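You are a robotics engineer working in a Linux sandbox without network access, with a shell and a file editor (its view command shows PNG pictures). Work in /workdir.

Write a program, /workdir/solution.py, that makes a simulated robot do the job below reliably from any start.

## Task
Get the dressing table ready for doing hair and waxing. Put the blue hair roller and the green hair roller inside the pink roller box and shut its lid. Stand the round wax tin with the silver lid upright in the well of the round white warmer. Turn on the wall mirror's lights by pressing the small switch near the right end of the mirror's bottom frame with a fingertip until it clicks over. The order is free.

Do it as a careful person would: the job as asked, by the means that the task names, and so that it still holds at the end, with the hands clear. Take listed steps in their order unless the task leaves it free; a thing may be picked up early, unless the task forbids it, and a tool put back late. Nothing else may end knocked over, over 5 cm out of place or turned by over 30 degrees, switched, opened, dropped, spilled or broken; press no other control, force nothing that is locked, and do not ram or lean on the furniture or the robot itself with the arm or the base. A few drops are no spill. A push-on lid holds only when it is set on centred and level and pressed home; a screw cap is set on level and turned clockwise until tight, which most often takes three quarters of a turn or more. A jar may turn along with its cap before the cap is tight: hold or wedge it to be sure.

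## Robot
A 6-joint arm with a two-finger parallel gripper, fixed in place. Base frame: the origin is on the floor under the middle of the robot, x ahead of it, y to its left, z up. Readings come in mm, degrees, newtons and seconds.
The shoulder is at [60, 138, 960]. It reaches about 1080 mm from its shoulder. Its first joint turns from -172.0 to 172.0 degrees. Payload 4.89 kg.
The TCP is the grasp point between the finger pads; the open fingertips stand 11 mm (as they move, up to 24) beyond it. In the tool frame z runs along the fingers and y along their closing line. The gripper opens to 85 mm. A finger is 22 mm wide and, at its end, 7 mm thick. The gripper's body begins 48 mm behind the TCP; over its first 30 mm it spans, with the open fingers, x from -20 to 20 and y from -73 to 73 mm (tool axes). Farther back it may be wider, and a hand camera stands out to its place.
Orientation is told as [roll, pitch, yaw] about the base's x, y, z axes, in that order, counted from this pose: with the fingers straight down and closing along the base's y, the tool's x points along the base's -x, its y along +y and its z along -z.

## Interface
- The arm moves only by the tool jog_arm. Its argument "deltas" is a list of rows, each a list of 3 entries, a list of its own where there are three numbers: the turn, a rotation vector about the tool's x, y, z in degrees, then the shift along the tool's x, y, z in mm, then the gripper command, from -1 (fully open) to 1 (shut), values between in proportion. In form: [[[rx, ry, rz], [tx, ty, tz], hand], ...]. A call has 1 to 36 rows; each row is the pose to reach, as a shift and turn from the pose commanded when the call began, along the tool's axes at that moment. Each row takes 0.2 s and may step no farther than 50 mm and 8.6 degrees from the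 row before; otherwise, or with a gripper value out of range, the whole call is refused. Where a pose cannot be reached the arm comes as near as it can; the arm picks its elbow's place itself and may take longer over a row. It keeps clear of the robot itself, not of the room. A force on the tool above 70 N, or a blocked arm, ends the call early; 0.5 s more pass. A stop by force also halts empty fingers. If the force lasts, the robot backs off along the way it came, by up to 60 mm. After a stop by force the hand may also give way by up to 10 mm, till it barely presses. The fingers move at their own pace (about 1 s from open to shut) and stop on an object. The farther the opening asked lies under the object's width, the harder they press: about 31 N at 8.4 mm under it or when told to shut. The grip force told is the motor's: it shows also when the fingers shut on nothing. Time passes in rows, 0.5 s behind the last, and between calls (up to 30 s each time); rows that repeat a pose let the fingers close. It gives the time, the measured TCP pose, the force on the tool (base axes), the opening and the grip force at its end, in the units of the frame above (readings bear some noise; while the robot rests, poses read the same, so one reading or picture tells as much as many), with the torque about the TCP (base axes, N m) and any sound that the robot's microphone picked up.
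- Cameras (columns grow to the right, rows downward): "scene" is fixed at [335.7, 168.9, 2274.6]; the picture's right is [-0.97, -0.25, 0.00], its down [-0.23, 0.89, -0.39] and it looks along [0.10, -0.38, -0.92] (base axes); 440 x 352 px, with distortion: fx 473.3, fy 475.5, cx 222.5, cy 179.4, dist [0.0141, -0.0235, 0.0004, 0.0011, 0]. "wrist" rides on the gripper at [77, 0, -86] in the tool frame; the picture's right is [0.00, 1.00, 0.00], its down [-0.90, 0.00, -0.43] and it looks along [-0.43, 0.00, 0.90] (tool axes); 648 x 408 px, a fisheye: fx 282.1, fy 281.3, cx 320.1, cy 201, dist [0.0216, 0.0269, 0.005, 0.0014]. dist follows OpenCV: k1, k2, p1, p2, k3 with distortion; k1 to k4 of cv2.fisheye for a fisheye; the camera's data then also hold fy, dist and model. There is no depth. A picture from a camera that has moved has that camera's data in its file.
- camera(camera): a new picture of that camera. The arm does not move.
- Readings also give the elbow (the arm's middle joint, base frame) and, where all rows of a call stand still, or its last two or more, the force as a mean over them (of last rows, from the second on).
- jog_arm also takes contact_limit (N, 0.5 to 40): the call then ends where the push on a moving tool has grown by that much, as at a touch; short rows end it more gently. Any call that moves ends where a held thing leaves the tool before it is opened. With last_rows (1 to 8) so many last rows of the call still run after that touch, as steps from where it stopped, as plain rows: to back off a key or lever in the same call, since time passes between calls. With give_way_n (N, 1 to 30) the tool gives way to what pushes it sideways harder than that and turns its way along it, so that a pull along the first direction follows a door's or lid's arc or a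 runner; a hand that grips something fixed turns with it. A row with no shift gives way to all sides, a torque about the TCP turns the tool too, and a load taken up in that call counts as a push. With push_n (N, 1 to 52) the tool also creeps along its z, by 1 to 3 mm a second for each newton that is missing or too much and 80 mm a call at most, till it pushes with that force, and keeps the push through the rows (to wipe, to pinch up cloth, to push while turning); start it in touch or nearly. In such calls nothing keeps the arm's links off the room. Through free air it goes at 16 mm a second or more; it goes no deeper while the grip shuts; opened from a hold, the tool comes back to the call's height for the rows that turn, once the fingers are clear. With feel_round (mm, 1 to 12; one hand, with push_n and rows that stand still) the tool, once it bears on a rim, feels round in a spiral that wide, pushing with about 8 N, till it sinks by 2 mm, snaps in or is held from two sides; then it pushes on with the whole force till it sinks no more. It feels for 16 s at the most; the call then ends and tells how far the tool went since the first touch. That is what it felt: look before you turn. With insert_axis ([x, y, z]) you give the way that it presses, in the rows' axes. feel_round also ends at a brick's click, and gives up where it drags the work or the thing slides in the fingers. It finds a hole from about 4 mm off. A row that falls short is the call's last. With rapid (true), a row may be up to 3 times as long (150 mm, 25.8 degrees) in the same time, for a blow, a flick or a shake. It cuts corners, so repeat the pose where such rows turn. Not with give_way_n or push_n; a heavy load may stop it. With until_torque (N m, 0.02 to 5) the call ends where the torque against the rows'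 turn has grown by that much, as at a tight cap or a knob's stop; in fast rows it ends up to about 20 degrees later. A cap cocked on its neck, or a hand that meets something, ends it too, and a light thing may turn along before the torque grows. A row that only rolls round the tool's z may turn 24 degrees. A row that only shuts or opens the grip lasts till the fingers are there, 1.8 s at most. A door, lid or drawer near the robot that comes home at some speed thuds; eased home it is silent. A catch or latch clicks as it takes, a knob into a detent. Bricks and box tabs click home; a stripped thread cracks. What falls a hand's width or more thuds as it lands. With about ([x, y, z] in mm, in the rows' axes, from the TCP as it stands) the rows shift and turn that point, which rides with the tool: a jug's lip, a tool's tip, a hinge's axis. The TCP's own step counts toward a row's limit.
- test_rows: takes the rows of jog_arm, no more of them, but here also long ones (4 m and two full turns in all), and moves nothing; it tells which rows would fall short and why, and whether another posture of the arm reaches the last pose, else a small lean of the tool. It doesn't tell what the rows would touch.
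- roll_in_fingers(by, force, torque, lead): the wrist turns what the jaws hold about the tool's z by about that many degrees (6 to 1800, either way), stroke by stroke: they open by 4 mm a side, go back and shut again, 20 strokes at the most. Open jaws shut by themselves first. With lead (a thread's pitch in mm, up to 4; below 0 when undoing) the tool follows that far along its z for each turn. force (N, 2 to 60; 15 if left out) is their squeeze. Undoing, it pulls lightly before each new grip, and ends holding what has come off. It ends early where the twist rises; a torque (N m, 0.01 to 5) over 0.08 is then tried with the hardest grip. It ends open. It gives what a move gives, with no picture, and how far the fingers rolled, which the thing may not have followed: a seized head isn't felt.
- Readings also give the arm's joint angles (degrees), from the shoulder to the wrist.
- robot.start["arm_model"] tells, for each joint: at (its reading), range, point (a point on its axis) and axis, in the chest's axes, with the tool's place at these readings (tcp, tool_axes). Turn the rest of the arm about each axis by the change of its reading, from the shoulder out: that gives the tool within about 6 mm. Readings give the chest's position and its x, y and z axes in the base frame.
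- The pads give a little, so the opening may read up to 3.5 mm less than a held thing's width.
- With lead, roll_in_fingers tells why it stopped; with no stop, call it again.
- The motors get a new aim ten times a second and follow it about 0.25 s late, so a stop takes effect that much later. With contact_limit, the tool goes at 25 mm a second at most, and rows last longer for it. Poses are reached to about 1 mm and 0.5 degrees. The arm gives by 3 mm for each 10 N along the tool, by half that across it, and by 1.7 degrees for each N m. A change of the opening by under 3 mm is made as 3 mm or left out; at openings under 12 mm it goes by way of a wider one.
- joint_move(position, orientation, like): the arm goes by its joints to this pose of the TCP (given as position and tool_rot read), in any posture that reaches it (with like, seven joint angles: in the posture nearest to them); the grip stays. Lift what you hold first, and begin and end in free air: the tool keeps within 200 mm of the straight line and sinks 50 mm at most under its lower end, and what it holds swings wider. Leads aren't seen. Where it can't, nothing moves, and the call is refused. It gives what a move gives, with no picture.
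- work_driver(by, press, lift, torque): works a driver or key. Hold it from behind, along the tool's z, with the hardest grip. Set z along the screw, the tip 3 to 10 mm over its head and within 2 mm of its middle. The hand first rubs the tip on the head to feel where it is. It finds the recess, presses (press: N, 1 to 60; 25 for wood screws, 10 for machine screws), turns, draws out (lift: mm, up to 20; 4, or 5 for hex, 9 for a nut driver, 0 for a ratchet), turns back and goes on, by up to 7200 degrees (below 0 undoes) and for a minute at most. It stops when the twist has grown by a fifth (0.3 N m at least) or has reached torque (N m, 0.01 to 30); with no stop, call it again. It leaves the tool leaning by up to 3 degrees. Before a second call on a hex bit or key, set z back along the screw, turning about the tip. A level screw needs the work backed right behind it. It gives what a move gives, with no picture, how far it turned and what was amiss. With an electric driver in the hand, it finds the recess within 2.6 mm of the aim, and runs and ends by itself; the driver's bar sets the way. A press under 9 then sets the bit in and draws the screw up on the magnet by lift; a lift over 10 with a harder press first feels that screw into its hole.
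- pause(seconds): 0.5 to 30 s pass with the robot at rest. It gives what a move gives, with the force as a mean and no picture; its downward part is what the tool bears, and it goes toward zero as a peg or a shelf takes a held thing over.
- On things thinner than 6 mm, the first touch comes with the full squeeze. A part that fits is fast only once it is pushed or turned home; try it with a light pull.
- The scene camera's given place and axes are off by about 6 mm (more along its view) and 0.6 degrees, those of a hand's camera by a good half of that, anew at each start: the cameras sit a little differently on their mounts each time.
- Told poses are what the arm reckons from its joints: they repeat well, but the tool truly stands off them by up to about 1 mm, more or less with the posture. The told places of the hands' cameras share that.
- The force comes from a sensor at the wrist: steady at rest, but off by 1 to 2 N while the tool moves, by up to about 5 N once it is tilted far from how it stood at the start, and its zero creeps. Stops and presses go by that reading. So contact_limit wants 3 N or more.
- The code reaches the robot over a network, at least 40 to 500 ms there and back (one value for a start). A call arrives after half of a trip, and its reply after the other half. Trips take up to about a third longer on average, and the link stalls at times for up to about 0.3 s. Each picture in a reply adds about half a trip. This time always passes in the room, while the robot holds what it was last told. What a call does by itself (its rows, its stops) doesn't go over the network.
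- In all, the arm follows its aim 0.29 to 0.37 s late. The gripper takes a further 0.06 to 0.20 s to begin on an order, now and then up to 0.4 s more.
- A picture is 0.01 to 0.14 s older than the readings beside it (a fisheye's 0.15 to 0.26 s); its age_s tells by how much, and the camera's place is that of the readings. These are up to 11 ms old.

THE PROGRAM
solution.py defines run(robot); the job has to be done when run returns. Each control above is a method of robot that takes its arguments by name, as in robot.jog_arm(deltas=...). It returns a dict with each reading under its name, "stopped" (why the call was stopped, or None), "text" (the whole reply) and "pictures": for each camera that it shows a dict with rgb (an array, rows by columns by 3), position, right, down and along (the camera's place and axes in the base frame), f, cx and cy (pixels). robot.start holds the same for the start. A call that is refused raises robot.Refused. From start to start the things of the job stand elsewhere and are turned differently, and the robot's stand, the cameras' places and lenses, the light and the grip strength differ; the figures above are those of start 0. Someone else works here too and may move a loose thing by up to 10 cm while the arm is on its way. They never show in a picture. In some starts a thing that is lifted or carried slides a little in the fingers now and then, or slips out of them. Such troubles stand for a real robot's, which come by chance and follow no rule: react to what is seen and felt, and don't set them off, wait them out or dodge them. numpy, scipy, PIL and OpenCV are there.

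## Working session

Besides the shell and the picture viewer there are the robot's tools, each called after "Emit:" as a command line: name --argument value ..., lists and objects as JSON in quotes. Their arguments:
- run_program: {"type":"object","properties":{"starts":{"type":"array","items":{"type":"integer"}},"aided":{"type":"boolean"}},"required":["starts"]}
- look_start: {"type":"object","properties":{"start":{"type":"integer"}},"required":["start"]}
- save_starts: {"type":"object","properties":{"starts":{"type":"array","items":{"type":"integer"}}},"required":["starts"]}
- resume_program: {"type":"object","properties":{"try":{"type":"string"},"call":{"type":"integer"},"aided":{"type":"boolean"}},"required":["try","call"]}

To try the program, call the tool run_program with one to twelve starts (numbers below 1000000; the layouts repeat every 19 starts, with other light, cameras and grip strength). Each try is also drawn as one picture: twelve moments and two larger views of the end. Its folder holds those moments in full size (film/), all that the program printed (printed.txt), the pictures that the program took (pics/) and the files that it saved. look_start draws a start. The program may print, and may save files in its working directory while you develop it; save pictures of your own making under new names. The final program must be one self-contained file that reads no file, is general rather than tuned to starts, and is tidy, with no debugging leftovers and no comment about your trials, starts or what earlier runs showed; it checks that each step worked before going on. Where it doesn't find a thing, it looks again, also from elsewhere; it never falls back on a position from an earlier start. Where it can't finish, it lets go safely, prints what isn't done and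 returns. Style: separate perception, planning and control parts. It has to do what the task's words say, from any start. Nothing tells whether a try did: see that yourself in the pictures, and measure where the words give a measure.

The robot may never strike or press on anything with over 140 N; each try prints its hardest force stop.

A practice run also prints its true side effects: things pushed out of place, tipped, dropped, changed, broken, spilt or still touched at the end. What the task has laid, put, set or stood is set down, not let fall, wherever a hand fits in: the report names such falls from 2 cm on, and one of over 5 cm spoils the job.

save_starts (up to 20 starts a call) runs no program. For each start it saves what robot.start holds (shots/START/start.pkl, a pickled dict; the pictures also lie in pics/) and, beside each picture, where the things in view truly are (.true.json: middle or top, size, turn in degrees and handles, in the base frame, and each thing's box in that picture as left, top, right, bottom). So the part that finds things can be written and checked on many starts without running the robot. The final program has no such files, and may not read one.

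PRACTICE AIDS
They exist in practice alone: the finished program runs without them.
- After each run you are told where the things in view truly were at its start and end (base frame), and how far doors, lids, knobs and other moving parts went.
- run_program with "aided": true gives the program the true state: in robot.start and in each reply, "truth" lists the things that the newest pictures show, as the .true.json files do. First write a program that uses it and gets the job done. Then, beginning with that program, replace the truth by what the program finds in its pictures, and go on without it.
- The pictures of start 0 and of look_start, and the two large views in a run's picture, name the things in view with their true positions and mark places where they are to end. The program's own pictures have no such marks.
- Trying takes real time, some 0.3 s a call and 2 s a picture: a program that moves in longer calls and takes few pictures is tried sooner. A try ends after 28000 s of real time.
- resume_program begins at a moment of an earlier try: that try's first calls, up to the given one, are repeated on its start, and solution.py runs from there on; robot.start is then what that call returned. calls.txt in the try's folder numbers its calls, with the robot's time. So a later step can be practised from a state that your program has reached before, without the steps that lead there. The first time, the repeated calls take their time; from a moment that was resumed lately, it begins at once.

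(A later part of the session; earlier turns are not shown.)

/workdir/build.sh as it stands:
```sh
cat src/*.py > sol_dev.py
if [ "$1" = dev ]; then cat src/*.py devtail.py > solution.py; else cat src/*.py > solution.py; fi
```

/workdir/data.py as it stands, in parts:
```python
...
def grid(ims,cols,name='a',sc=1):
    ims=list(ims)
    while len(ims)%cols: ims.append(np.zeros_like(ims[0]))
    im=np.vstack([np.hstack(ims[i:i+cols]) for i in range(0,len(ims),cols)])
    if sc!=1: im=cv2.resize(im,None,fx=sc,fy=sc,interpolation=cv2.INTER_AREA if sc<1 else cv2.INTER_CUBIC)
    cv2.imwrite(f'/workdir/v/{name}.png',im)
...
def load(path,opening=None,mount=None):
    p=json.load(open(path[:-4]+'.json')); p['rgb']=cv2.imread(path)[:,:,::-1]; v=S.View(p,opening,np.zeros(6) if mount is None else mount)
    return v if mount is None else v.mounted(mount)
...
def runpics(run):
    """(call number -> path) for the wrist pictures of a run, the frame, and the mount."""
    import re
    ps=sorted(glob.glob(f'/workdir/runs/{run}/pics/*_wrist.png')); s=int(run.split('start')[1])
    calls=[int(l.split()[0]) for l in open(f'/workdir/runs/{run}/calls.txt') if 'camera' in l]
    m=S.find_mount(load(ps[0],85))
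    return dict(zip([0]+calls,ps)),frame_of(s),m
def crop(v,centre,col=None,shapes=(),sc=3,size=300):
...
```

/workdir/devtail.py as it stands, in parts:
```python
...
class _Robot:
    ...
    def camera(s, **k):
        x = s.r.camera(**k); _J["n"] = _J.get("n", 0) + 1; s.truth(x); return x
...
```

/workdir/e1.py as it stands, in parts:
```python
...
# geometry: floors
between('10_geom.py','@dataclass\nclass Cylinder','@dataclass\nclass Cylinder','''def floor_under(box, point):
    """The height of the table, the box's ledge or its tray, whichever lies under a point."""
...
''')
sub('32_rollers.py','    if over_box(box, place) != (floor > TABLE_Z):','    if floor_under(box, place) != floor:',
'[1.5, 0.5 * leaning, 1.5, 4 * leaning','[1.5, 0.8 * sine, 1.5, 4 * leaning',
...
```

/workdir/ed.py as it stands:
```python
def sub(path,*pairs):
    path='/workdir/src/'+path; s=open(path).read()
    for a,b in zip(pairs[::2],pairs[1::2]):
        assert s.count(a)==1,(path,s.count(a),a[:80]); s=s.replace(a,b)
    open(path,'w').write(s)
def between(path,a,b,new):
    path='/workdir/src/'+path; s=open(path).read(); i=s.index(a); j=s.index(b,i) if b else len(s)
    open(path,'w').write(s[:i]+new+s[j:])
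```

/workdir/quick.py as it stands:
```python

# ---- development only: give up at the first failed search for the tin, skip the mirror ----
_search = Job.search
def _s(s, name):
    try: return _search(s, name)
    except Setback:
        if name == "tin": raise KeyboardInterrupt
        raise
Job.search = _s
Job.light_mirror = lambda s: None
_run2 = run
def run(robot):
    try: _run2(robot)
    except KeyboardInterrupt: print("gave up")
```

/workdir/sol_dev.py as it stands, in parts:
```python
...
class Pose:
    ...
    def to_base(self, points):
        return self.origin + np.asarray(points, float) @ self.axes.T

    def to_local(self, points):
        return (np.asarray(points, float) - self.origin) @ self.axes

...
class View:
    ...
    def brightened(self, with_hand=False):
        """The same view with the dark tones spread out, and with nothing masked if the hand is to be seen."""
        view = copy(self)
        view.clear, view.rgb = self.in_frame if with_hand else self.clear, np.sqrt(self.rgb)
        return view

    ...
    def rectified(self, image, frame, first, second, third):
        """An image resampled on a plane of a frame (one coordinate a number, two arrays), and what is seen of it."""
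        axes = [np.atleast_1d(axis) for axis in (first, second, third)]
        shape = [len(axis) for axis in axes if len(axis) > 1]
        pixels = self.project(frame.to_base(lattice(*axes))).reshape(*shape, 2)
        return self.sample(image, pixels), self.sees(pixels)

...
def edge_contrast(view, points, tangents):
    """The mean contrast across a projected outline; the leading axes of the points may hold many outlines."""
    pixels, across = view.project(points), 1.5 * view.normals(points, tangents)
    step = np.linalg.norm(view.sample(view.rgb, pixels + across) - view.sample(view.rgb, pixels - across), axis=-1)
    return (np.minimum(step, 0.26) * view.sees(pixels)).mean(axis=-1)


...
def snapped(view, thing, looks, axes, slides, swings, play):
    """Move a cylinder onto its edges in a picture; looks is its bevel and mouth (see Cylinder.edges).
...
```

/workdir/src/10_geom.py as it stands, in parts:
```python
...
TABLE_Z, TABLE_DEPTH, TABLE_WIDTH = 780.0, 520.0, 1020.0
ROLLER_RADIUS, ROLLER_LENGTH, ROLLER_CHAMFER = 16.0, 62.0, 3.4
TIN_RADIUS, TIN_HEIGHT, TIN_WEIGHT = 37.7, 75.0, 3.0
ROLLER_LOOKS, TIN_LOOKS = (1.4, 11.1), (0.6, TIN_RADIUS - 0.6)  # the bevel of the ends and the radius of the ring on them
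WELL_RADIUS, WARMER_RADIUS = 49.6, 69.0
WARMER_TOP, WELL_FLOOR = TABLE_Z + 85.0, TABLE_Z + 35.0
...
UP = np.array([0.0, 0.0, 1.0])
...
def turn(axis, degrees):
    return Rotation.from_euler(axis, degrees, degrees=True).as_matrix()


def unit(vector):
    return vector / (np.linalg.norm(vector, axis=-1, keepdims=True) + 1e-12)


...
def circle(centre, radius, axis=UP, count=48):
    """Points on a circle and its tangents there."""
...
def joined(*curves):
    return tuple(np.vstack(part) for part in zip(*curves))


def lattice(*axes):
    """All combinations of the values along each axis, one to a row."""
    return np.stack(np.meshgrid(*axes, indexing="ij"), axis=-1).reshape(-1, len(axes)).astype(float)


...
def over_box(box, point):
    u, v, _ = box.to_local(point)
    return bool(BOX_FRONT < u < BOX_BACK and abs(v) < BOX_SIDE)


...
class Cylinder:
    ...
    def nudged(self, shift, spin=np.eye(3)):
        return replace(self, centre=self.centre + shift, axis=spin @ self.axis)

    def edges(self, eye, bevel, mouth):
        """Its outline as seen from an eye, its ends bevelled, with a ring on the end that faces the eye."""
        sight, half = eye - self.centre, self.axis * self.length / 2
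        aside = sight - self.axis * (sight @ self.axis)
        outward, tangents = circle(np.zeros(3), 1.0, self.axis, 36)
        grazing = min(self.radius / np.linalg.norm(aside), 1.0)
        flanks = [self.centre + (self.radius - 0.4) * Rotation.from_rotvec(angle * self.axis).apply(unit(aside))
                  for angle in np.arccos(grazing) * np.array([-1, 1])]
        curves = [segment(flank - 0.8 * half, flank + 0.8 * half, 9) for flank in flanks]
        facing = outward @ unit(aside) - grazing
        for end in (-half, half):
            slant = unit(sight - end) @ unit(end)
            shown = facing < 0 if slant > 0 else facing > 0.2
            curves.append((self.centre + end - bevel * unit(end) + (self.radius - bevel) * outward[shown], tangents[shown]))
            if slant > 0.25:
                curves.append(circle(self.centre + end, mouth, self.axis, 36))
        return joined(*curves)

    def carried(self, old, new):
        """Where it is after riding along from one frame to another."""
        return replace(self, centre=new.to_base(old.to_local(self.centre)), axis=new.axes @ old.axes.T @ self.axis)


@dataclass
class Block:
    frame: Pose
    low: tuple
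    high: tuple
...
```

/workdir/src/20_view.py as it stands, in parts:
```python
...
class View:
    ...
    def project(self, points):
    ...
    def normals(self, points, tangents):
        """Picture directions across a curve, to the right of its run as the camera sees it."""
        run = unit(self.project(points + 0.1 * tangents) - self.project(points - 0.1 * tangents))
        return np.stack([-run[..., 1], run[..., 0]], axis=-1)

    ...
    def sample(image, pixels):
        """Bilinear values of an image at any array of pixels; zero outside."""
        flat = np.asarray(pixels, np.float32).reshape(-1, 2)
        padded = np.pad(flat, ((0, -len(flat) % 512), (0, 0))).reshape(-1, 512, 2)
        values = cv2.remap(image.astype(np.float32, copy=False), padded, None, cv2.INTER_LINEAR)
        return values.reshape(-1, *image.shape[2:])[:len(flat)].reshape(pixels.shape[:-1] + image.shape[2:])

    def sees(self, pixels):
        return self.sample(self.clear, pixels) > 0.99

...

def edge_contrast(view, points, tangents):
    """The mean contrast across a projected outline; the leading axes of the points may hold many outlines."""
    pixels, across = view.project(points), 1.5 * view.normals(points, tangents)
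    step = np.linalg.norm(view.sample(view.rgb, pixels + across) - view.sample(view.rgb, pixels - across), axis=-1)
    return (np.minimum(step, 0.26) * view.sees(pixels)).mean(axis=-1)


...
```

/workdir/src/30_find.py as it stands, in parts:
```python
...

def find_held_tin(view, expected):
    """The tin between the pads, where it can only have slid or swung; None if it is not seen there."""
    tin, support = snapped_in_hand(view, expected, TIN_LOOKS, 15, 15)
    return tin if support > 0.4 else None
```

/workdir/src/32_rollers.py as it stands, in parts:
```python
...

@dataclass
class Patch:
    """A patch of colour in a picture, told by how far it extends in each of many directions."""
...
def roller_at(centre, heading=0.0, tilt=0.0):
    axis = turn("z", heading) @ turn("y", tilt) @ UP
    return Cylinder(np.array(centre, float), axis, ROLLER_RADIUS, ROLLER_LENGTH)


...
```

```bash
cd /workdir && for s in 0 1 2 4 5 6; do echo s$s; grep "DROPPED\|TRUE ax\|TRUE.*; ax\|find tin -> \[" runs/016_start$s/log.txt | awk '/DROPPED/{d=1} d' | sed 's/; in lid.*//; s/^\[ *[0-9.]* //; s/ (.*s)//' | awk '/DROPPED/{n=0} n++<3' | tr -s ' ' | tr '\n' '|' | sed 's/|\(c[0-9]*\] DROPPED\)/\n\1/g'; echo; done; tail -32 runs/016_start1/log.txt | cut -c1-150
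```

```text
s0
c52] DROPPED tin row 12 of 16 [11.3, -211.0, 939.6]|c57] TRUE ax tin [11, -207, 851] t0|c59] find tin -> [5.7, -207.4, 854.9] tilt 0 
c66] DROPPED tin row 2 of 7 [12.1, -210.5, 947.7]|c71] TRUE ax tin [10, -211, 851] t0|c73] find tin -> [4.8, -210.2, 855.7] tilt 0 
c80] DROPPED tin row 1 of 7 [12.6, -211.3, 947.8]|c85] TRUE ax tin [18, -218, 851] t0|c87] find tin -> [13.0, -217.8, 854.3] tilt 0 
c94] DROPPED tin row 2 of 7 [12.7, -211.2, 948.4]|c99] TRUE ax tin [11, -209, 851] t0|c101] find tin -> [5.9, -208.3, 855.1] tilt 0 
c108] DROPPED tin row 2 of 7 [12.0, -211.3, 947.7]|c117] find tin -> [6.7, -209.5, 854.6] tilt 0 |c119] find tin -> [12.2, -210.0, 850.9] tilt 0 
c124] DROPPED tin row 1 of 7 [13.6, -211.6, 948.1]|c129] TRUE ax tin [12, -210, 851] t0|c133] find tin -> [7.0, -209.5, 854.8] tilt 0 |
s1
c52] DROPPED tin row 10 of 16 [11.6, -211.3, 941.3]|c57] TRUE ax tin [7, -209, 851] t0|c59] find tin -> [2.3, -209.5, 856.6] tilt 0 
c66] DROPPED tin row 3 of 7 [11.8, -211.5, 947.6]|c71] TRUE ax tin [9, -214, 851] t0|c73] find tin -> [2.8, -213.6, 857.1] tilt 0 
c80] DROPPED tin row 3 of 7 [12.8, -212.0, 946.9]|c87] find tin -> [4.0, -214.5, 856.1] tilt 0 |c89] find tin -> [7.5, -215.2, 853.7] tilt 0 
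c94] DROPPED tin row 3 of 7 [11.4, -212.6, 946.9]|c99] TRUE ax tin [9, -212, 851] t0|c101] find tin -> [3.7, -212.4, 856.9] tilt 0 
c108] DROPPED tin row 4 of 7 [11.9, -212.6, 947.6]|c113] TRUE ax tin [8, -202, 851] t0|c115] find tin -> [4.0, -203.4, 855.1] tilt 0 
c122] DROPPED tin row 2 of 7 [11.0, -211.8, 948.3]|c127] TRUE ax tin [8, -204, 851] t0|c129] find tin -> [3.3, -204.8, 855.9] tilt 0 |
s2
c52] DROPPED tin row 4 of 16 [-132.6, -158.0, 939.1]|c57] TRUE ax tin [-217, -102, 816] t0|c59] find tin -> [-216.2, -102.0, 816.5] tilt 0
c66] DROPPED tin row 9 of 17 [-33.2, -190.3, 941.6]|c71] TRUE ax tin [-91, -163, 816] t0|c73] find tin -> [-93.2, -163.3, 821.2] tilt 0
c80] DROPPED tin row 7 of 12 [14.4, -210.7, 941.1]|c85] TRUE ax tin [8, -204, 851] t0|c87] find tin -> [3.2, -203.0, 857.2] tilt 0 
c94] DROPPED tin row 4 of 7 [12.4, -211.9, 948.1]|c99] TRUE ax tin [14, -212, 851] t0|c103] find tin -> [10.0, -210.8, 856.6] tilt 0 
c110] DROPPED tin row 4 of 7 [13.9, -210.3, 947.7]|c115] TRUE ax tin [12, -204, 851] t0|c119] find tin -> [9.6, -204.2, 854.4] tilt 0 
c126] DROPPED tin row 1 of 7 [13.4, -210.3, 948.4]|c131] TRUE ax tin [11, -207, 851] t0|c133] find tin -> [7.6, -206.2, 856.2] tilt 0 |
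s4
c52] DROPPED tin row 12 of 16 [12.0, -211.1, 941.2]|c57] TRUE ax tin [16, -213, 869] t41|
s5
c52] DROPPED tin row 11 of 16 [12.8, -210.3, 941.3]|c57] TRUE ax tin [-35, -194, 901] t0|
s6
c52] DROPPED tin row 6 of 16 [-87.5, -175.6, 940.2]|c57] TRUE ax tin [-142, -139, 816] t0|c59] find tin -> [-148.5, -139.0, 822.8] tilt 0
c66] DROPPED tin row 9 of 14 [8.3, -212.2, 942.2]|c71] TRUE ax tin [-21, -214, 901] t0|
[194.9 c107]    jog [9.8, -213.3, 885.4] w 75.1 31.3 F [0.8, -0.7, -2.6]  
[194.9 c107] plan_seating -> [12.1, -212.8, 882.1] y1 p0 
[197.8 c108]    DROPPED tin row 4 of 7 [11.9, -212.6, 947.6]
[205.8 c113]    TRUE ax tin [8, -202, 851] t0; in lid [8, -202, 883] t0
[205.8 c113] fit_warmer -> [10.8, -212.4, 865.0] 
[208.0 c115] find tin -> [4.0, -203.4, 855.1] tilt 0 
[208.0 c115] plan_grasp tin -> [4.0, -203.4, 884.2] y0 p0 w75 o85 
[210.9 c117] find tin -> [8.6, -203.8, 851.0] tilt 0 
[210.9 c117] plan_grasp tin -> [8.6, -203.8, 880.1] y0 p0 w75 o85 
[216.9 c120]    jog [8.9, -203.5, 881.0] w 75.1 28.0 F [0.0, -0.2, 1.4]  
[218.5 c121]    jog [8.4, -204.2, 885.4] w 75.1 28.0 F [-0.3, -0.2, -3.1]  
[218.5 c121] plan_seating -> [11.1, -212.0, 882.5] y1 p-0 
[220.3 c122]    DROPPED tin row 2 of 7 [11.0, -211.8, 948.3]
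[228.2 c127]    TRUE ax tin [8, -204, 851] t0; in lid [8, -204, 883] t0
[228.2 c127] fit_warmer -> [11.1, -212.6, 865.0] 
[230.4 c129] find tin -> [3.3, -204.8, 855.9] tilt 0 
[230.4 c129] plan_grasp tin -> [3.3, -204.8, 878.0] y0 p0 w75 o85 
[233.3 c131] find tin -> [7.8, -205.2, 851.7] tilt 0 
[233.3 c131] plan_grasp tin -> [7.8, -205.2, 880.9] y0 p0 w75 o85 
[239.2 c134]    jog [7.9, -205.7, 881.4] w 74.8 29.0 F [0.2, 0.1, 0.8]  
[240.9 c135]    jog [7.7, -205.7, 885.9] w 74.8 29.3 F [-0.1, -0.2, -3.2]  
[240.9 c135] plan_seating -> [11.2, -213.3, 882.2] y1 p-0 
[243.1 c136]    jog [11.8, -212.7, 947.9] w 74.8 28.7 F [-0.1, 0.2, -2.3]  
[243.1 c137]    TRUE ax tin [12, -213, 918] t0; in lid [12, -213, 950] t0
[243.1 c137] find_held_tin -> [10.2, -214.3, 920.1] tilt 1 (0.6s)
[243.1 c137] fit_warmer -> [12.3, -211.7, 865.0] 
[243.1 c137] plan_seating -> [13.7, -209.9, 880.3] y1 p-1 
[245.5 c138]    jog [13.2, -210.0, 947.9] w 74.8 28.2 F [-0.7, 0.0, -2.3]  
[250.2 c139]    jog [14.0, -209.6, 881.6] w 74.8 28.4 F [-0.2, -0.3, -2.6] touch 
[250.2 c139] land -> 1.29 
[255.8 c143]    TRUE ax tin [14, -210, 851] t0; in lid [14, -210, 883] t0
[255.8 c143] find tin -> [12.5, -211.4, 853.7] tilt 0 
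```

```bash
cd /workdir && tail -19 runs/016_start2/log.txt | cut -c1-130; echo;  tail -17 runs/016_start0/log.txt | cut -c1-130
```

```text
[248.1 c131]    TRUE ax tin [11, -207, 851] t0; in lid [11, -207, 883] t0
[248.1 c131] fit_warmer -> [13.0, -210.8, 865.0] 
[250.3 c133] find tin -> [7.6, -206.2, 856.2] tilt 0 
[250.3 c133] plan_grasp tin -> [7.6, -206.2, 878.4] y-45 p0 w75 o85 
[253.3 c135] find tin -> [12.3, -207.9, 851.6] tilt 0 
[253.3 c135] plan_grasp tin -> [12.3, -207.9, 880.8] y-45 p0 w75 o85 
[259.6 c138]    jog [12.2, -208.0, 881.6] w 75.7 30.5 F [-0.2, -0.8, 2.7]  
[261.3 c139]    jog [12.0, -208.0, 886.0] w 75.7 30.1 F [0.0, -0.6, -2.5]  
[261.3 c139] plan_seating -> [12.9, -210.9, 882.5] y-45 p0 
[263.6 c140]    jog [13.9, -211.0, 948.1] w 75.7 30.1 F [0.0, 0.0, -2.3]  
[263.6 c141]    TRUE ax tin [13, -211, 918] t0; in lid [13, -211, 950] t0
[263.6 c141] find_held_tin -> [12.2, -211.5, 920.6] tilt 0 (0.7s)
[263.6 c141] fit_warmer -> [13.7, -210.7, 865.0] 
[263.6 c141] plan_seating -> [15.3, -210.2, 880.1] y-45 p0 
[266.1 c142]    jog [14.3, -210.0, 948.5] w 75.7 29.6 F [0.6, -0.1, -2.5]  
[270.6 c143]    jog [15.9, -210.6, 881.5] w 75.7 29.8 F [0.1, -0.4, -2.0] touch 
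[270.6 c143] land -> 1.43 
[276.0 c147]    TRUE ax tin [15, -210, 851] t0; in lid [15, -210, 883] t0
[276.0 c147] find tin -> [15.8, -211.6, 851.4] tilt 0 

[225.0 c133] find tin -> [7.0, -209.5, 854.8] tilt 0 
[225.0 c133] plan_grasp tin -> [7.0, -209.5, 883.9] y-48 p0 w75 o85 
[227.7 c135] find tin -> [12.8, -210.6, 851.2] tilt 0 
[227.7 c135] plan_grasp tin -> [12.8, -210.6, 880.3] y-48 p0 w75 o85 
[233.6 c138]    jog [13.4, -210.4, 880.4] w 74.9 27.9 F [-0.1, 0.9, 1.1]  
[235.1 c139]    jog [13.2, -210.6, 885.6] w 74.9 27.8 F [-0.3, 0.6, -2.0]  
[235.1 c139] plan_seating -> [13.6, -211.0, 881.7] y-47 p0 
[237.3 c140]    jog [13.6, -211.1, 947.5] w 74.9 27.7 F [-0.3, 0.2, -2.2]  
[237.3 c141]    TRUE ax tin [13, -211, 918] t0; in lid [13, -211, 950] t0
[237.3 c141] find_held_tin -> [11.5, -212.0, 921.2] tilt 1 (0.7s)
[237.3 c141] fit_warmer -> [13.9, -210.8, 865.0] 
[237.3 c141] plan_seating -> [15.8, -209.9, 878.8] y-47 p-1 
[239.5 c142]    jog [15.7, -209.9, 947.3] w 74.9 27.9 F [-0.3, 0.6, -1.9]  
[243.8 c143]    jog [15.9, -210.6, 880.9] w 74.9 27.4 F [0.1, 0.3, -1.6] touch 
[243.8 c143] land -> 2.06 
[248.8 c147]    TRUE ax tin [15, -211, 851] t0; in lid [15, -211, 883] t0
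[248.8 c147] find tin -> [12.9, -211.9, 854.5] tilt 0 
```

```bash
cd /workdir
cat > t25.py <<'E'
from data import *
ims=[]
for run,k0,c in (('016_start4',56,[16,-213,869]),('016_start5',56,[-35,-194,901])):
    P,F,m=runpics(run); ks=[k for k in P if k>=k0]; print(ks); c=F.to_base(c)
    for k in [ks[i] for i in (1,2,4,5)]:
        v=load(P[k],85,m); print(k,F.to_local(v.camera.origin).round())
        ims.append(crop(v,c,sc=1.8,size=300))
grid(ims,4)
E
python3 t25.py
```

```text
[57, 59, 61, 63, 65, 67, 69, 71, 73, 75, 77, 79, 81, 83, 85]
59 [-122. -132. 1178.]
61 [-257.  -35. 1133.]
65 [ -47. -169. 1152.]
67 [-178. -521. 1186.]
[57, 59, 61, 63, 65, 67, 69, 71, 73, 75]
59 [-227. -108. 1203.]
61 [-117. -128. 1183.]
65 [-186. -298. 1183.]
67 [ -44. -167. 1156.]
```

View /workdir/v/a.png

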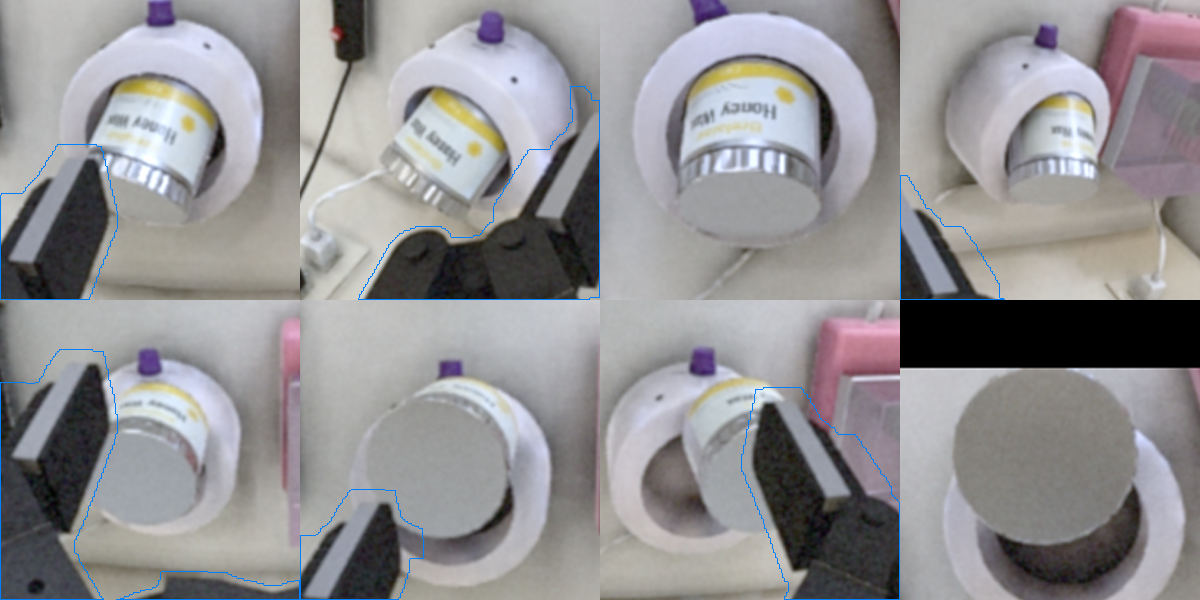

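```bash
cd /workdir && cp -r src src_bak014 && cat > e2.py <<'E'
from ed import *
sub('10_geom.py',
"""ROLLER_LOOKS, TIN_LOOKS = (1.4, 11.1), (0.6, TIN_RADIUS - 0.6)  # the bevel of the ends and the radius of the ring on them
""","""TIN_LID = 14.0  # the height of its knurled band
ROLLER_LOOKS, TIN_LOOKS = (1.4, 11.1, 0.0), (0.6, TIN_RADIUS - 0.6, TIN_LID)  # see Cylinder.edges
""",
'''    def edges(self, eye, bevel, mouth):
        """Its outline as seen from an eye, its ends bevelled, with a ring on the end that faces the eye."""
''','''    def edges(self, eye, bevel, mouth, lid):
        """Its edges as seen from an eye: bevelled ends, a ring (mouth) on the near end, the seam of a lid if it has one."""
''',
"""                curves.append(circle(self.centre + end, mouth, self.axis, 36))
        return joined(*curves)
""","""                curves.append(circle(self.centre + end, mouth, self.axis, 36))
        if lid:
            curves.append((self.centre + half - lid * self.axis + self.radius * outward[facing > 0.2], tangents[facing > 0.2]))
        return joined(*curves)

    def knurls(self, eye):
        \"\"\"Points round the side of its lid that faces an eye, and the run of the ribs there.\"\"\"
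        middle = self.centre + self.axis * (self.length - TIN_LID) / 2
        points = circle(middle, self.radius, self.axis, 90)[0]
        points = points[(unit(points - middle) * unit(eye - points)).sum(axis=1) > 0.3]
        return points, np.tile(self.axis, (len(points), 1))
""",
"""@dataclass
class Table:""","""def direction(heading, tilt):
    \"\"\"The way that leans from straight up by a tilt, towards a heading.\"\"\"
    return turn("z", heading) @ turn("y", tilt) @ UP


@dataclass
class Table:""")
sub('32_rollers.py',"""    axis = turn("z", heading) @ turn("y", tilt) @ UP
    return Cylinder(np.array(centre, float), axis, ROLLER_RADIUS, ROLLER_LENGTH)""",
"""    return Cylinder(np.array(centre, float), direction(heading, tilt), ROLLER_RADIUS, ROLLER_LENGTH)""")
sub('30_find.py',"""def find_held_tin(view, expected):""",'''def busy_spots(view, table):
    """Places on the table with a tin-sized patch of fine detail, busiest first."""
    u, v = (np.arange(*span, 2.0) for span in table.spans)
    image, seen = view.rectified(view.grey, table.frame, u, v, TABLE_Z + 1.6 * TIN_RADIUS)
    detail = np.minimum(np.hypot(*np.gradient(image)), 0.04) * ndimage.binary_erosion(seen)
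    score = ndimage.gaussian_filter(detail, 11) - ndimage.gaussian_filter(detail, 30)
    peaks = np.argwhere((score == ndimage.maximum_filter(score, 21)) & (score > 0.002))
    return [table.frame.to_base([u[i], v[j], TABLE_Z + TIN_RADIUS]) for i, j in peaks[np.argsort(-score[tuple(peaks.T)])]]


def find_toppled_tin(view, guesses, reach):
    """The tin, lying or leaning, within a reach of one of these guesses (middle, tilt); None if unseen.

    Its axis points to the lid, which is told by its seam and its ribs.
    """
    view, eye, starts = view.brightened(), view.camera.origin, []
    slides = lattice(*[np.arange(-reach, reach + 1, 3.0)] * 2, [0])
    for middle, tilt in guesses:
        for heading in range(0, 360, 10):
            tin = Cylinder(middle, direction(heading, tilt), TIN_RADIUS, TIN_HEIGHT)
            points, tangents = joined(tin.edges(eye, *TIN_LOOKS), tin.knurls(eye))
            merit = edge_contrast(view, points + slides[:, None], tangents)
            starts.append((merit.max(), tin.nudged(slides[merit.argmax()]), tilt))
    best = None, 0.0
    for _, rough, tilt in sorted(starts, key=lambda start: -start[0])[:8]:
        free = 3.0 * (tilt < 90)
        tin, support = snapped(view, rough, TIN_LOOKS, turn("x", 90), lattice([-1.5, 0, 1.5], [0], [-1.5, 0, 1.5]), (-3, 3),
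                               [2, 0.5 + free, 2, 2 * free, 3, 2 * free])
        ribs = edge_contrast(view, *tin.knurls(eye))
        if DBG: print("     ", tin.centre.round(), tin.axis.round(2), round(support, 2), round(ribs, 3), round(_, 3))
        if support > 0.6 and ribs > 0.06:
            best = max(best, (tin, support * np.sqrt(ribs)), key=lambda fit: fit[1])
    return best[0]


DBG = 0
def find_held_tin(view, expected):''')
E
python3 e2.py && sh build.sh dev && cat > t26.py <<'E'
from data import *
import time,sys
S.DBG=len(sys.argv)>1
np.set_printoptions(suppress=True,precision=2,linewidth=150)
ims=[]
for run,ks,c in (('015_start9',(89,93,95,97,101),[-181,-142,817]),('016_start4',(59,61,65,67,71),[16,-213,869])):
    P,F,m=runpics(run); T=S.Table(F,-317,125); W=F.to_base([13,-210,865])
    for k in ks:
        v=load(P[k],85,m); t0=time.time()
        if 'start9' in run:
            sp=S.busy_spots(v,T); print([F.to_local(p)[:2].round().tolist() for p in sp[:9]])
            sp=[p for p in sp if not S.over_box(F,p) and np.linalg.norm((p-W)[:2])>90 and np.linalg.norm((p-v.camera.origin)[:2])<300][:5]
            tin=S.find_toppled_tin(v,[(p,90) for p in sp],24)
        else: tin=S.find_toppled_tin(v,[(np.r_[W[:2],S.WELL_FLOOR+37.5+.38*t],t) for t in (25,40,55,70,85)],15)
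        print(run,k,tin and (F.to_local(tin.centre).round(),tin.axis@F.axes),round(time.time()-t0,1))
        ims.append(crop(v,F.to_base(c),shapes=[tin] if tin else [],sc=1.8,size=250))
grid(ims,5)
E
python3 t26.py
```

```text
[[-35.0, -767.0], [-219.0, -683.0], [55.0, -217.0], [-105.0, 9.0], [-205.0, -121.0], [-67.0, -199.0], [47.0, -513.0], [-5.0, -711.0], [-45.0, -519.0]]
015_start9 89 (array([-182., -141.,  818.]), array([-0.69,  0.72, -0.  ])) 2.7
[[-13.0, -709.0], [-197.0, -125.0], [135.0, -787.0], [35.0, -361.0], [-141.0, -655.0], [-233.0, -235.0], [-191.0, 123.0], [55.0, -217.0], [-89.0, 37.0]]
015_start9 93 (array([-182., -140.,  818.]), array([-0.68,  0.73,  0.  ])) 2.8
[[-133.0, -435.0], [-111.0, 45.0], [-69.0, -171.0], [-115.0, -33.0], [-231.0, -335.0], [17.0, -483.0], [127.0, -391.0], [127.0, -493.0], [55.0, -219.0]]
015_start9 95 None 2.8
[[-201.0, -153.0], [101.0, -895.0], [143.0, -401.0], [53.0, -207.0], [-39.0, -545.0], [-171.0, -799.0], [-95.0, -73.0], [-7.0, -697.0], [-61.0, -231.0]]
015_start9 97 (array([-184., -138.,  818.]), array([-0.69,  0.72, -0.  ])) 2.8
[[-97.0, 33.0], [-235.0, -771.0], [-205.0, -165.0], [-233.0, -289.0], [-229.0, -407.0], [21.0, -413.0], [-21.0, -579.0], [145.0, -399.0], [-17.0, -747.0]]
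015_start9 101 None 2.9Traceback (most recent call last):
  File "/workdir/t26.py", line 14, in <module>
    else: tin=S.find_toppled_tin(v,[(np.r_[W[:2],S.WELL_FLOOR+37.5+.38*t],t) for t in (25,40,55,70,85)],15)
              ~~~~~~~~~~~~~~~~~~^^^^^^^^^^^^^^^^^^^^^^^^^^^^^^^^^^^^^^^^^^^^^^^^^^^^^^^^^^^^^^^^^^^^^^^^^^^
  File "/workdir/sol_dev.py", line 695, in find_toppled_tin
    ribs = edge_contrast(view, *tin.knurls(eye))
  File "/workdir/sol_dev.py", line 387, in edge_contrast
    step = np.linalg.norm(view.sample(view.rgb, pixels + across) - view.sample(view.rgb, pixels - across), axis=-1)
                          ~~~~~~~~~~~^^^^^^^^^^^^^^^^^^^^^^^^^^^
  File "/workdir/sol_dev.py", line 332, in sample
    values = cv2.remap(image.astype(np.float32, copy=False), padded, None, cv2.INTER_LINEAR)
cv2.error: OpenCV(4.12.0) /io/opencv/modules/imgproc/src/imgwarp.cpp:1703: error: (-215:Assertion failed) !_map1.empty() in function 'remap'
```

View /workdir/v/a.png

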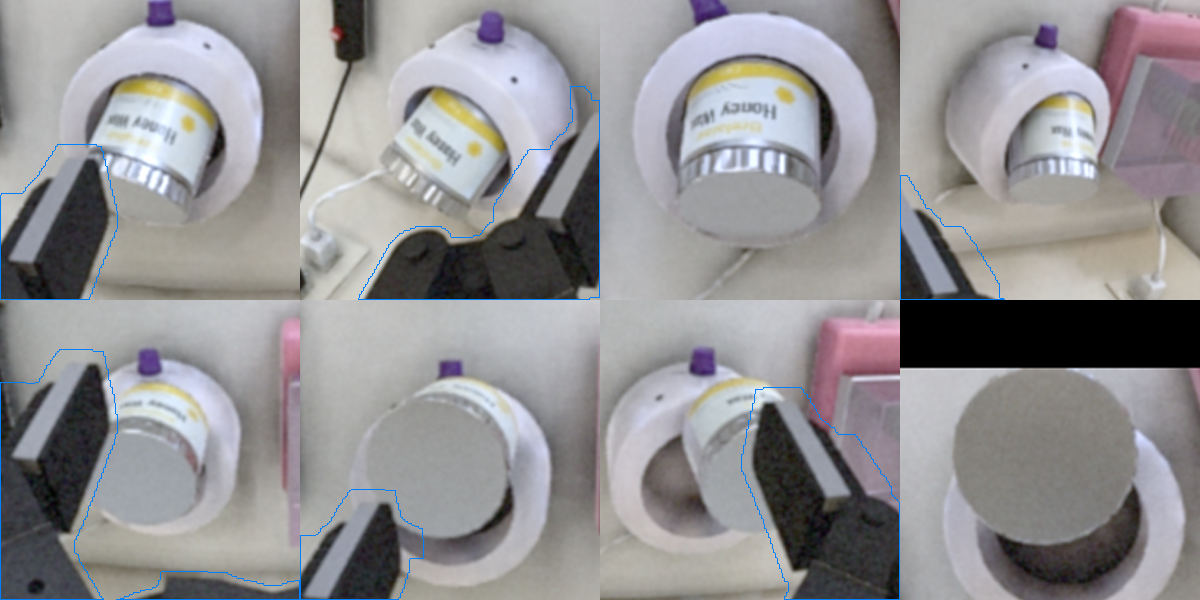

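```bash
cd /workdir && cat > e2.py <<'E'
from ed import *
sub('10_geom.py',
"""        points = points[(unit(points - middle) * unit(eye - points)).sum(axis=1) > 0.3]
        return points, np.tile(self.axis, (len(points), 1))
""","""        nearest = np.argsort(np.linalg.norm(points - eye, axis=1))[:30]
        return points[nearest], np.tile(self.axis, (30, 1))
""")
sub('20_view.py',"((0, -len(flat) % 512), (0, 0))","((0, 512 - len(flat) % 512), (0, 0))")
E
python3 e2.py && sh build.sh dev && sed -i 's/; print(\[F.to_local(p).*$//; s/\[:5\]$/[:5]; print([F.to_local(p)[:2].round().tolist() for p in sp])/; s/for p in sp\],24)/for p in sp],33)/' t26.py && python3 t26.py 1 | awk '/^     /{if(n++<3)print;next}{n=0;print}'
```

```text
[[-105.0, 9.0], [-205.0, -121.0], [-219.0, 123.0], [-125.0, -333.0], [-229.0, -237.0]]
      [405. 299. 818.] [-0.69  0.72 -0.  ] 0.69 0.127 0.15
      [400. 304. 818.] [ 0.73 -0.69  0.  ] 0.57 0.116 0.149
      [345. 234. 818.] [-0.14 -0.99  0.  ] 0.34 0.206 0.146
015_start9 89 (array([-182., -141.,  818.]), array([-0.69,  0.72, -0.  ])) 3.2
[[-197.0, -125.0], [35.0, -361.0], [-233.0, -235.0], [-191.0, 123.0], [-125.0, -341.0]]
      [402. 300. 818.] [-0.71  0.71  0.  ] 0.71 0.167 0.167
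      [405. 300. 818.] [-0.68  0.73  0.  ] 0.78 0.136 0.166
      [403. 298. 818.] [-0.79  0.62 -0.  ] 0.52 0.155 0.144
015_start9 93 (array([-185., -140.,  818.]), array([-0.71,  0.71,  0.  ])) 4.0
[[-111.0, 45.0], [-69.0, -171.0], [-115.0, -33.0], [-239.0, 123.0], [-189.0, -129.0]]
      [399. 303. 818.] [ 0.72 -0.7   0.  ] 0.48 0.145 0.131
      [400. 303. 818.] [ 0.78 -0.62 -0.  ] 0.49 0.138 0.128
      [498. 422. 818.] [ 0.22 -0.98 -0.  ] 0.27 0.133 0.118
015_start9 95 None 5.0
[[-201.0, -153.0], [-39.0, -545.0], [17.0, -383.0], [-223.0, -263.0], [-203.0, -491.0]]
      [401. 300. 818.] [-0.68  0.73 -0.  ] 0.86 0.152 0.183
      [407. 305. 818.] [-0.69  0.72 -0.  ] 0.66 0.172 0.181
      [403. 300. 818.] [-0.61  0.79  0.  ] 0.71 0.162 0.162
015_start9 97 (array([-186., -140.,  818.]), array([-0.68,  0.73, -0.  ])) 4.3
[[-235.0, -771.0], [-233.0, -289.0], [-229.0, -407.0], [21.0, -413.0], [-21.0, -579.0]]
      [ 388. -344.  818.] [-0.86  0.52  0.  ] 0.46 0.133 0.13
      [ 389. -355.  818.] [-0.96 -0.28 -0.  ] 0.35 0.133 0.127
      [ 380. -358.  818.] [-0.95 -0.32 -0.  ] 0.37 0.125 0.126
015_start9 101 None 3.4
      [ 648. -328.  861.] [0.02 0.43 0.9 ] 0.75 0.191 0.213
      [ 649. -325.  861.] [0.01 0.37 0.93] 0.73 0.221 0.211
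      [ 658. -327.  857.] [-0.22  0.37  0.9 ] 0.68 0.21 0.209
016_start4 59 (array([   3., -211.,  861.]), array([-0.26,  0.27,  0.93])) 1.1
      [ 657. -326.  869.] [-0.22  0.65  0.72] 0.67 0.224 0.207
      [ 653. -336.  867.] [-0.02  0.69  0.72] 0.67 0.197 0.207
      [ 657. -333.  873.] [-0.2   0.77  0.6 ] 0.67 0.161 0.202
016_start4 61 (array([   4., -214.,  870.]), array([-0.44,  0.52,  0.73])) 1.0
      [ 666. -339.  880.] [-0.38  0.87  0.32] 0.65 0.203 0.188
      [ 659. -334.  869.] [-0.4   0.73  0.55] 0.68 0.183 0.183
      [ 660. -343.  877.] [-0.49  0.81  0.32] 0.67 0.172 0.181
016_start4 65 (array([  14., -213.,  871.]), array([-0.66,  0.51,  0.56])) 1.1
      [ 654. -321.  872.] [-0.73 -0.31  0.61] 0.6 0.199 0.196
      [ 652. -320.  872.] [-0.71 -0.35  0.62] 0.6 0.208 0.188
      [ 648. -322.  870.] [-0.62 -0.3   0.72] 0.58 0.215 0.185
016_start4 67 (array([  14., -215.,  870.]), array([-0.33, -0.6 ,  0.73])) 1.1
      [ 644. -328.  863.] [0.04 0.38 0.92] 0.74 0.251 0.217
      [ 651. -323.  858.] [-0.    0.32  0.95] 0.72 0.242 0.216
      [ 654. -326.  858.] [-0.14  0.4   0.91] 0.73 0.165 0.209
016_start4 71 (array([   0., -217.,  863.]), array([-0.24,  0.3 ,  0.92])) 1.1
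```

View /workdir/v/a.png

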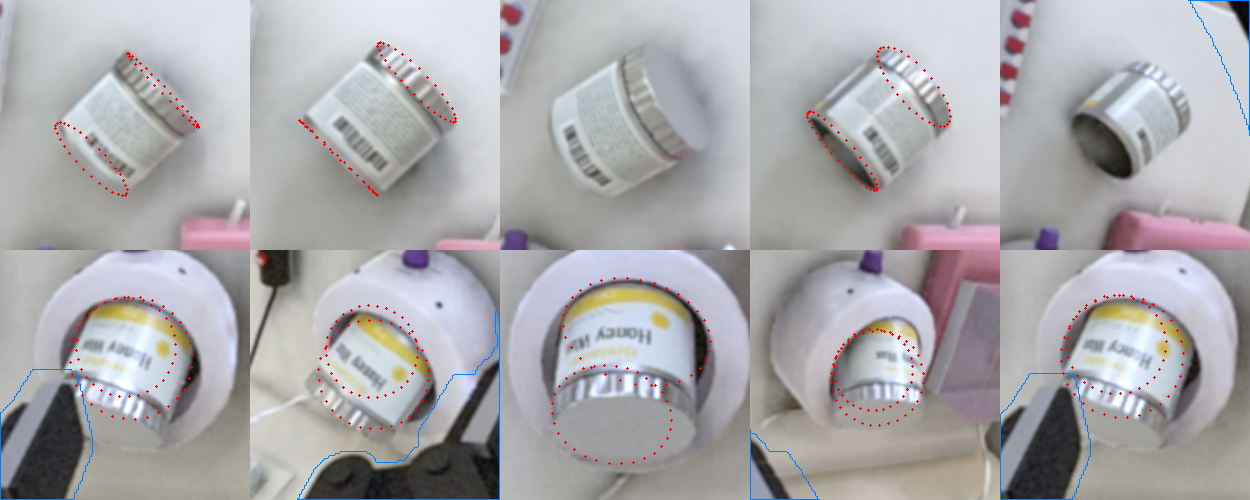

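```bash
cd /workdir && cat > e2.py <<'E'
from ed import *
sub('20_view.py','''def edge_contrast(view, points, tangents):
    """The mean contrast across a projected outline; the leading axes of the points may hold many outlines."""
    pixels, across = view.project(points), 1.5 * view.normals(points, tangents)
    step = np.linalg.norm(view.sample(view.rgb, pixels + across) - view.sample(view.rgb, pixels - across), axis=-1)
    return (np.minimum(step, 0.26) * view.sees(pixels)).mean(axis=-1)
''','''def edge_contrast(view, points, tangents, strict=False):
    """The mean contrast across a projected outline; the leading axes of the points may hold many outlines.

    When strict, only clean edges that run with the outline count, faint ones nearly as much as strong ones.
    """
    pixels, across = view.project(points), 1.5 * view.normals(points, tangents)

    def step(way):
        return np.linalg.norm(view.sample(view.rgb, pixels + way) - view.sample(view.rgb, pixels - way), axis=-1)

    contrast = np.clip(step(across) - 2 * step(across[..., ::-1] * [-1, 1]), 0, 0.1) if strict else np.minimum(step(across), 0.26)
    return (contrast * view.sees(pixels)).mean(axis=-1)
''')
between('30_find.py','    view, eye, starts = view.brightened(), view.camera.origin, []','DBG = 0','''    view, eye, starts = view.brightened(), view.camera.origin, []
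    slides = lattice(*[np.arange(-reach, reach + 1, 3.0)] * 2, [0])

    def likeness(tin, shifts):
        outline, ribs = (edge_contrast(view, points + shifts[:, None], tangents, strict=True)
                         for points, tangents in (tin.edges(eye, *TIN_LOOKS), tin.knurls(eye)))
        if DBG and len(shifts) == 1: print("     ", tin.centre.round(), tin.axis.round(2), outline.round(3), ribs.round(3))
        return outline * np.sqrt(ribs)

    for middle, tilt in guesses:
        for heading in range(0, 360, 10):
            tin = Cylinder(middle, direction(heading, tilt), TIN_RADIUS, TIN_HEIGHT)
            merit = likeness(tin, slides)
            starts.append((merit.max(), tin.nudged(slides[merit.argmax()]), 3.0 * (tilt < 90)))
    fits = [snapped(view, rough, TIN_LOOKS, turn("x", 90), np.zeros((1, 3)), (-3, 3), [2, 0.5 + free, 2, 2 * free, 3, 2 * free])
            for _, rough, free in sorted(starts, key=lambda start: -start[0])[:10]]
    merits = [likeness(tin, np.zeros((1, 3)))[0] * support for tin, support in fits]
    if DBG: print(np.round(np.array(merits) * 1000, 1), np.round([f[1] for f in fits], 2))
    return fits[np.argmax(merits)][0] if merits and max(merits) > 0.003 else None


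''')
sub('10_geom.py','''        middle = self.centre + self.axis * (self.length - TIN_LID) / 2
        points = circle(middle, self.radius, self.axis, 90)[0]
        nearest = np.argsort(np.linalg.norm(points - eye, axis=1))[:30]
        return points[nearest], np.tile(self.axis, (30, 1))
''','''        ring = circle(self.centre + self.axis * (self.length - TIN_LID) / 2, self.radius, self.axis, 90)[0]
        near = ring[np.argsort(np.linalg.norm(ring - eye, axis=1))[:30]]
        return np.vstack([near - 3 * self.axis, near + 3 * self.axis]), np.tile(self.axis, (60, 1))
''')
E
python3 e2.py && sh build.sh dev && python3 t26.py 1 | awk '/^     /{if(n++<2)print;next}{n=0;print}'
```

```text
[[-105.0, 9.0], [-205.0, -121.0], [-219.0, 123.0], [-125.0, -333.0], [-229.0, -237.0]]
      [400. 304. 818.] [ 0.73 -0.68  0.  ] [0.05] [0.03]
      [401. 300. 818.] [-0.68  0.73  0.  ] [0.05] [0.03]
[4.6 5.7 6.2 1.9 4.2 1.9 3.5 2.4 3.4 1.7] [0.58 0.72 0.7  0.31 0.57 0.33 0.58 0.4  0.67 0.34]
015_start9 89 (array([-184., -138.,  818.]), array([-0.7 ,  0.72,  0.  ])) 4.4
[[-197.0, -125.0], [35.0, -361.0], [-233.0, -235.0], [-191.0, 123.0], [-125.0, -341.0]]
      [402. 300. 818.] [-0.71  0.71  0.  ] [0.06] [0.05]
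      [403. 301. 818.] [-0.69  0.73  0.  ] [0.04] [0.04]
[9.8 5.2 5.6 5.2 5.2 4.8 3.5 2.4 2.2 2.5] [0.71 0.67 0.61 0.54 0.63 0.67 0.52 0.57 0.46 0.48]
015_start9 93 (array([-185., -140.,  818.]), array([-0.71,  0.71,  0.  ])) 4.5
[[-111.0, 45.0], [-69.0, -171.0], [-115.0, -33.0], [-239.0, 123.0], [-189.0, -129.0]]
      [499. 499. 818.] [-0. -1. -0.] [0.03] [0.07]
      [499. 419. 818.] [ 0.01  1.   -0.  ] [0.02] [0.07]
[2.9 2.1 2.  3.4 3.8 1.9 1.5 2.3 2.  2. ] [0.36 0.35 0.29 0.52 0.53 0.29 0.27 0.42 0.3  0.29]
015_start9 95 (array([-192., -132.,  818.]), array([ 0.7 , -0.71,  0.  ])) 4.7
[[-201.0, -153.0], [-39.0, -545.0], [17.0, -383.0], [-223.0, -263.0], [-203.0, -491.0]]
      [401. 300. 818.] [-0.68  0.73 -0.  ] [0.06] [0.05]
      [403. 301. 818.] [-0.71  0.7  -0.  ] [0.06] [0.03]
[10.8  8.9  6.3  4.7  5.   3.2  3.8  3.7  2.6  3.8] [0.86 0.84 0.63 0.61 0.77 0.45 0.62 0.51 0.43 0.55]
015_start9 97 (array([-186., -140.,  818.]), array([-0.68,  0.73, -0.  ])) 4.8
[[-235.0, -771.0], [-233.0, -289.0], [-229.0, -407.0], [21.0, -413.0], [-21.0, -579.0]]
      [ 532. -171.  818.] [-0.12 -0.99 -0.  ] [0.02] [0.04]
      [ 590. -168.  818.] [-1.   -0.08  0.  ] [0.03] [0.03]
[1.  2.6 1.3 2.6 0.8 1.7 0.8 1.1 1.5 1.9] [0.28 0.48 0.39 0.49 0.19 0.35 0.27 0.24 0.37 0.4 ]
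015_start9 101 None 5.0
      [ 644. -329.  867.] [0.04 0.44 0.9 ] [0.07] [0.07]
      [ 661. -324.  858.] [-0.29  0.31  0.9 ] [0.06] [0.03]
[12.8  7.1  7.9  6.7  6.3  5.8  6.4  6.5  9.7  5.3] [0.73 0.67 0.59 0.63 0.71 0.59 0.67 0.68 0.67 0.61]
016_start4 59 (array([   2., -218.,  867.]), array([-0.28,  0.34,  0.9 ])) 1.5
      [ 657. -346.  866.] [ 0.22 -0.55  0.81] [0.06] [0.04]
      [ 664. -346.  871.] [-0.27  0.77  0.57] [0.04] [0.04]
[9.1 5.2 2.4 6.6 6.4 8.6 7.7 4.1 5.  4.9] [0.83 0.66 0.45 0.63 0.68 0.79 0.7  0.53 0.62 0.64]
016_start4 61 (array([  22., -220.,  866.]), array([ 0.54, -0.23,  0.81])) 1.5
      [ 646. -334.  862.] [0.08 0.37 0.92] [0.06] [0.04]
      [ 657. -336.  871.] [ 0.29 -0.57  0.76] [0.06] [0.05]
[ 6.3 11.   4.3 10.7  7.   5.9  6.4  6.1  5.3  5.4] [0.58 0.81 0.53 0.71 0.72 0.57 0.63 0.57 0.62 0.54]
016_start4 65 (array([  16., -213.,  871.]), array([ 0.61, -0.2 ,  0.76])) 1.5
      [ 662. -329.  868.] [-0.48 -0.51  0.72] [0.04] [0.05]
      [ 652. -321.  872.] [-0.67 -0.4   0.62] [0.05] [0.04]
[5.3 5.5 6.5 4.1 4.7 5.9 3.7 5.7 3.3 4.1] [0.6  0.59 0.58 0.52 0.61 0.77 0.57 0.67 0.52 0.53]
016_start4 67 (array([   1., -201.,  870.]), array([-0.34, -0.6 ,  0.72])) 1.9
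      [ 644. -328.  863.] [0.04 0.38 0.92] [0.06] [0.08]
      [ 655. -341.  858.] [0.01 0.4  0.91] [0.06] [0.07]
[13.1 10.7  5.7  5.9  6.1 10.3  6.5  6.8  9.   9.2] [0.74 0.69 0.68 0.62 0.66 0.73 0.63 0.61 0.7  0.73]
016_start4 71 (array([   0., -217.,  863.]), array([-0.24,  0.3 ,  0.92])) 1.9
```

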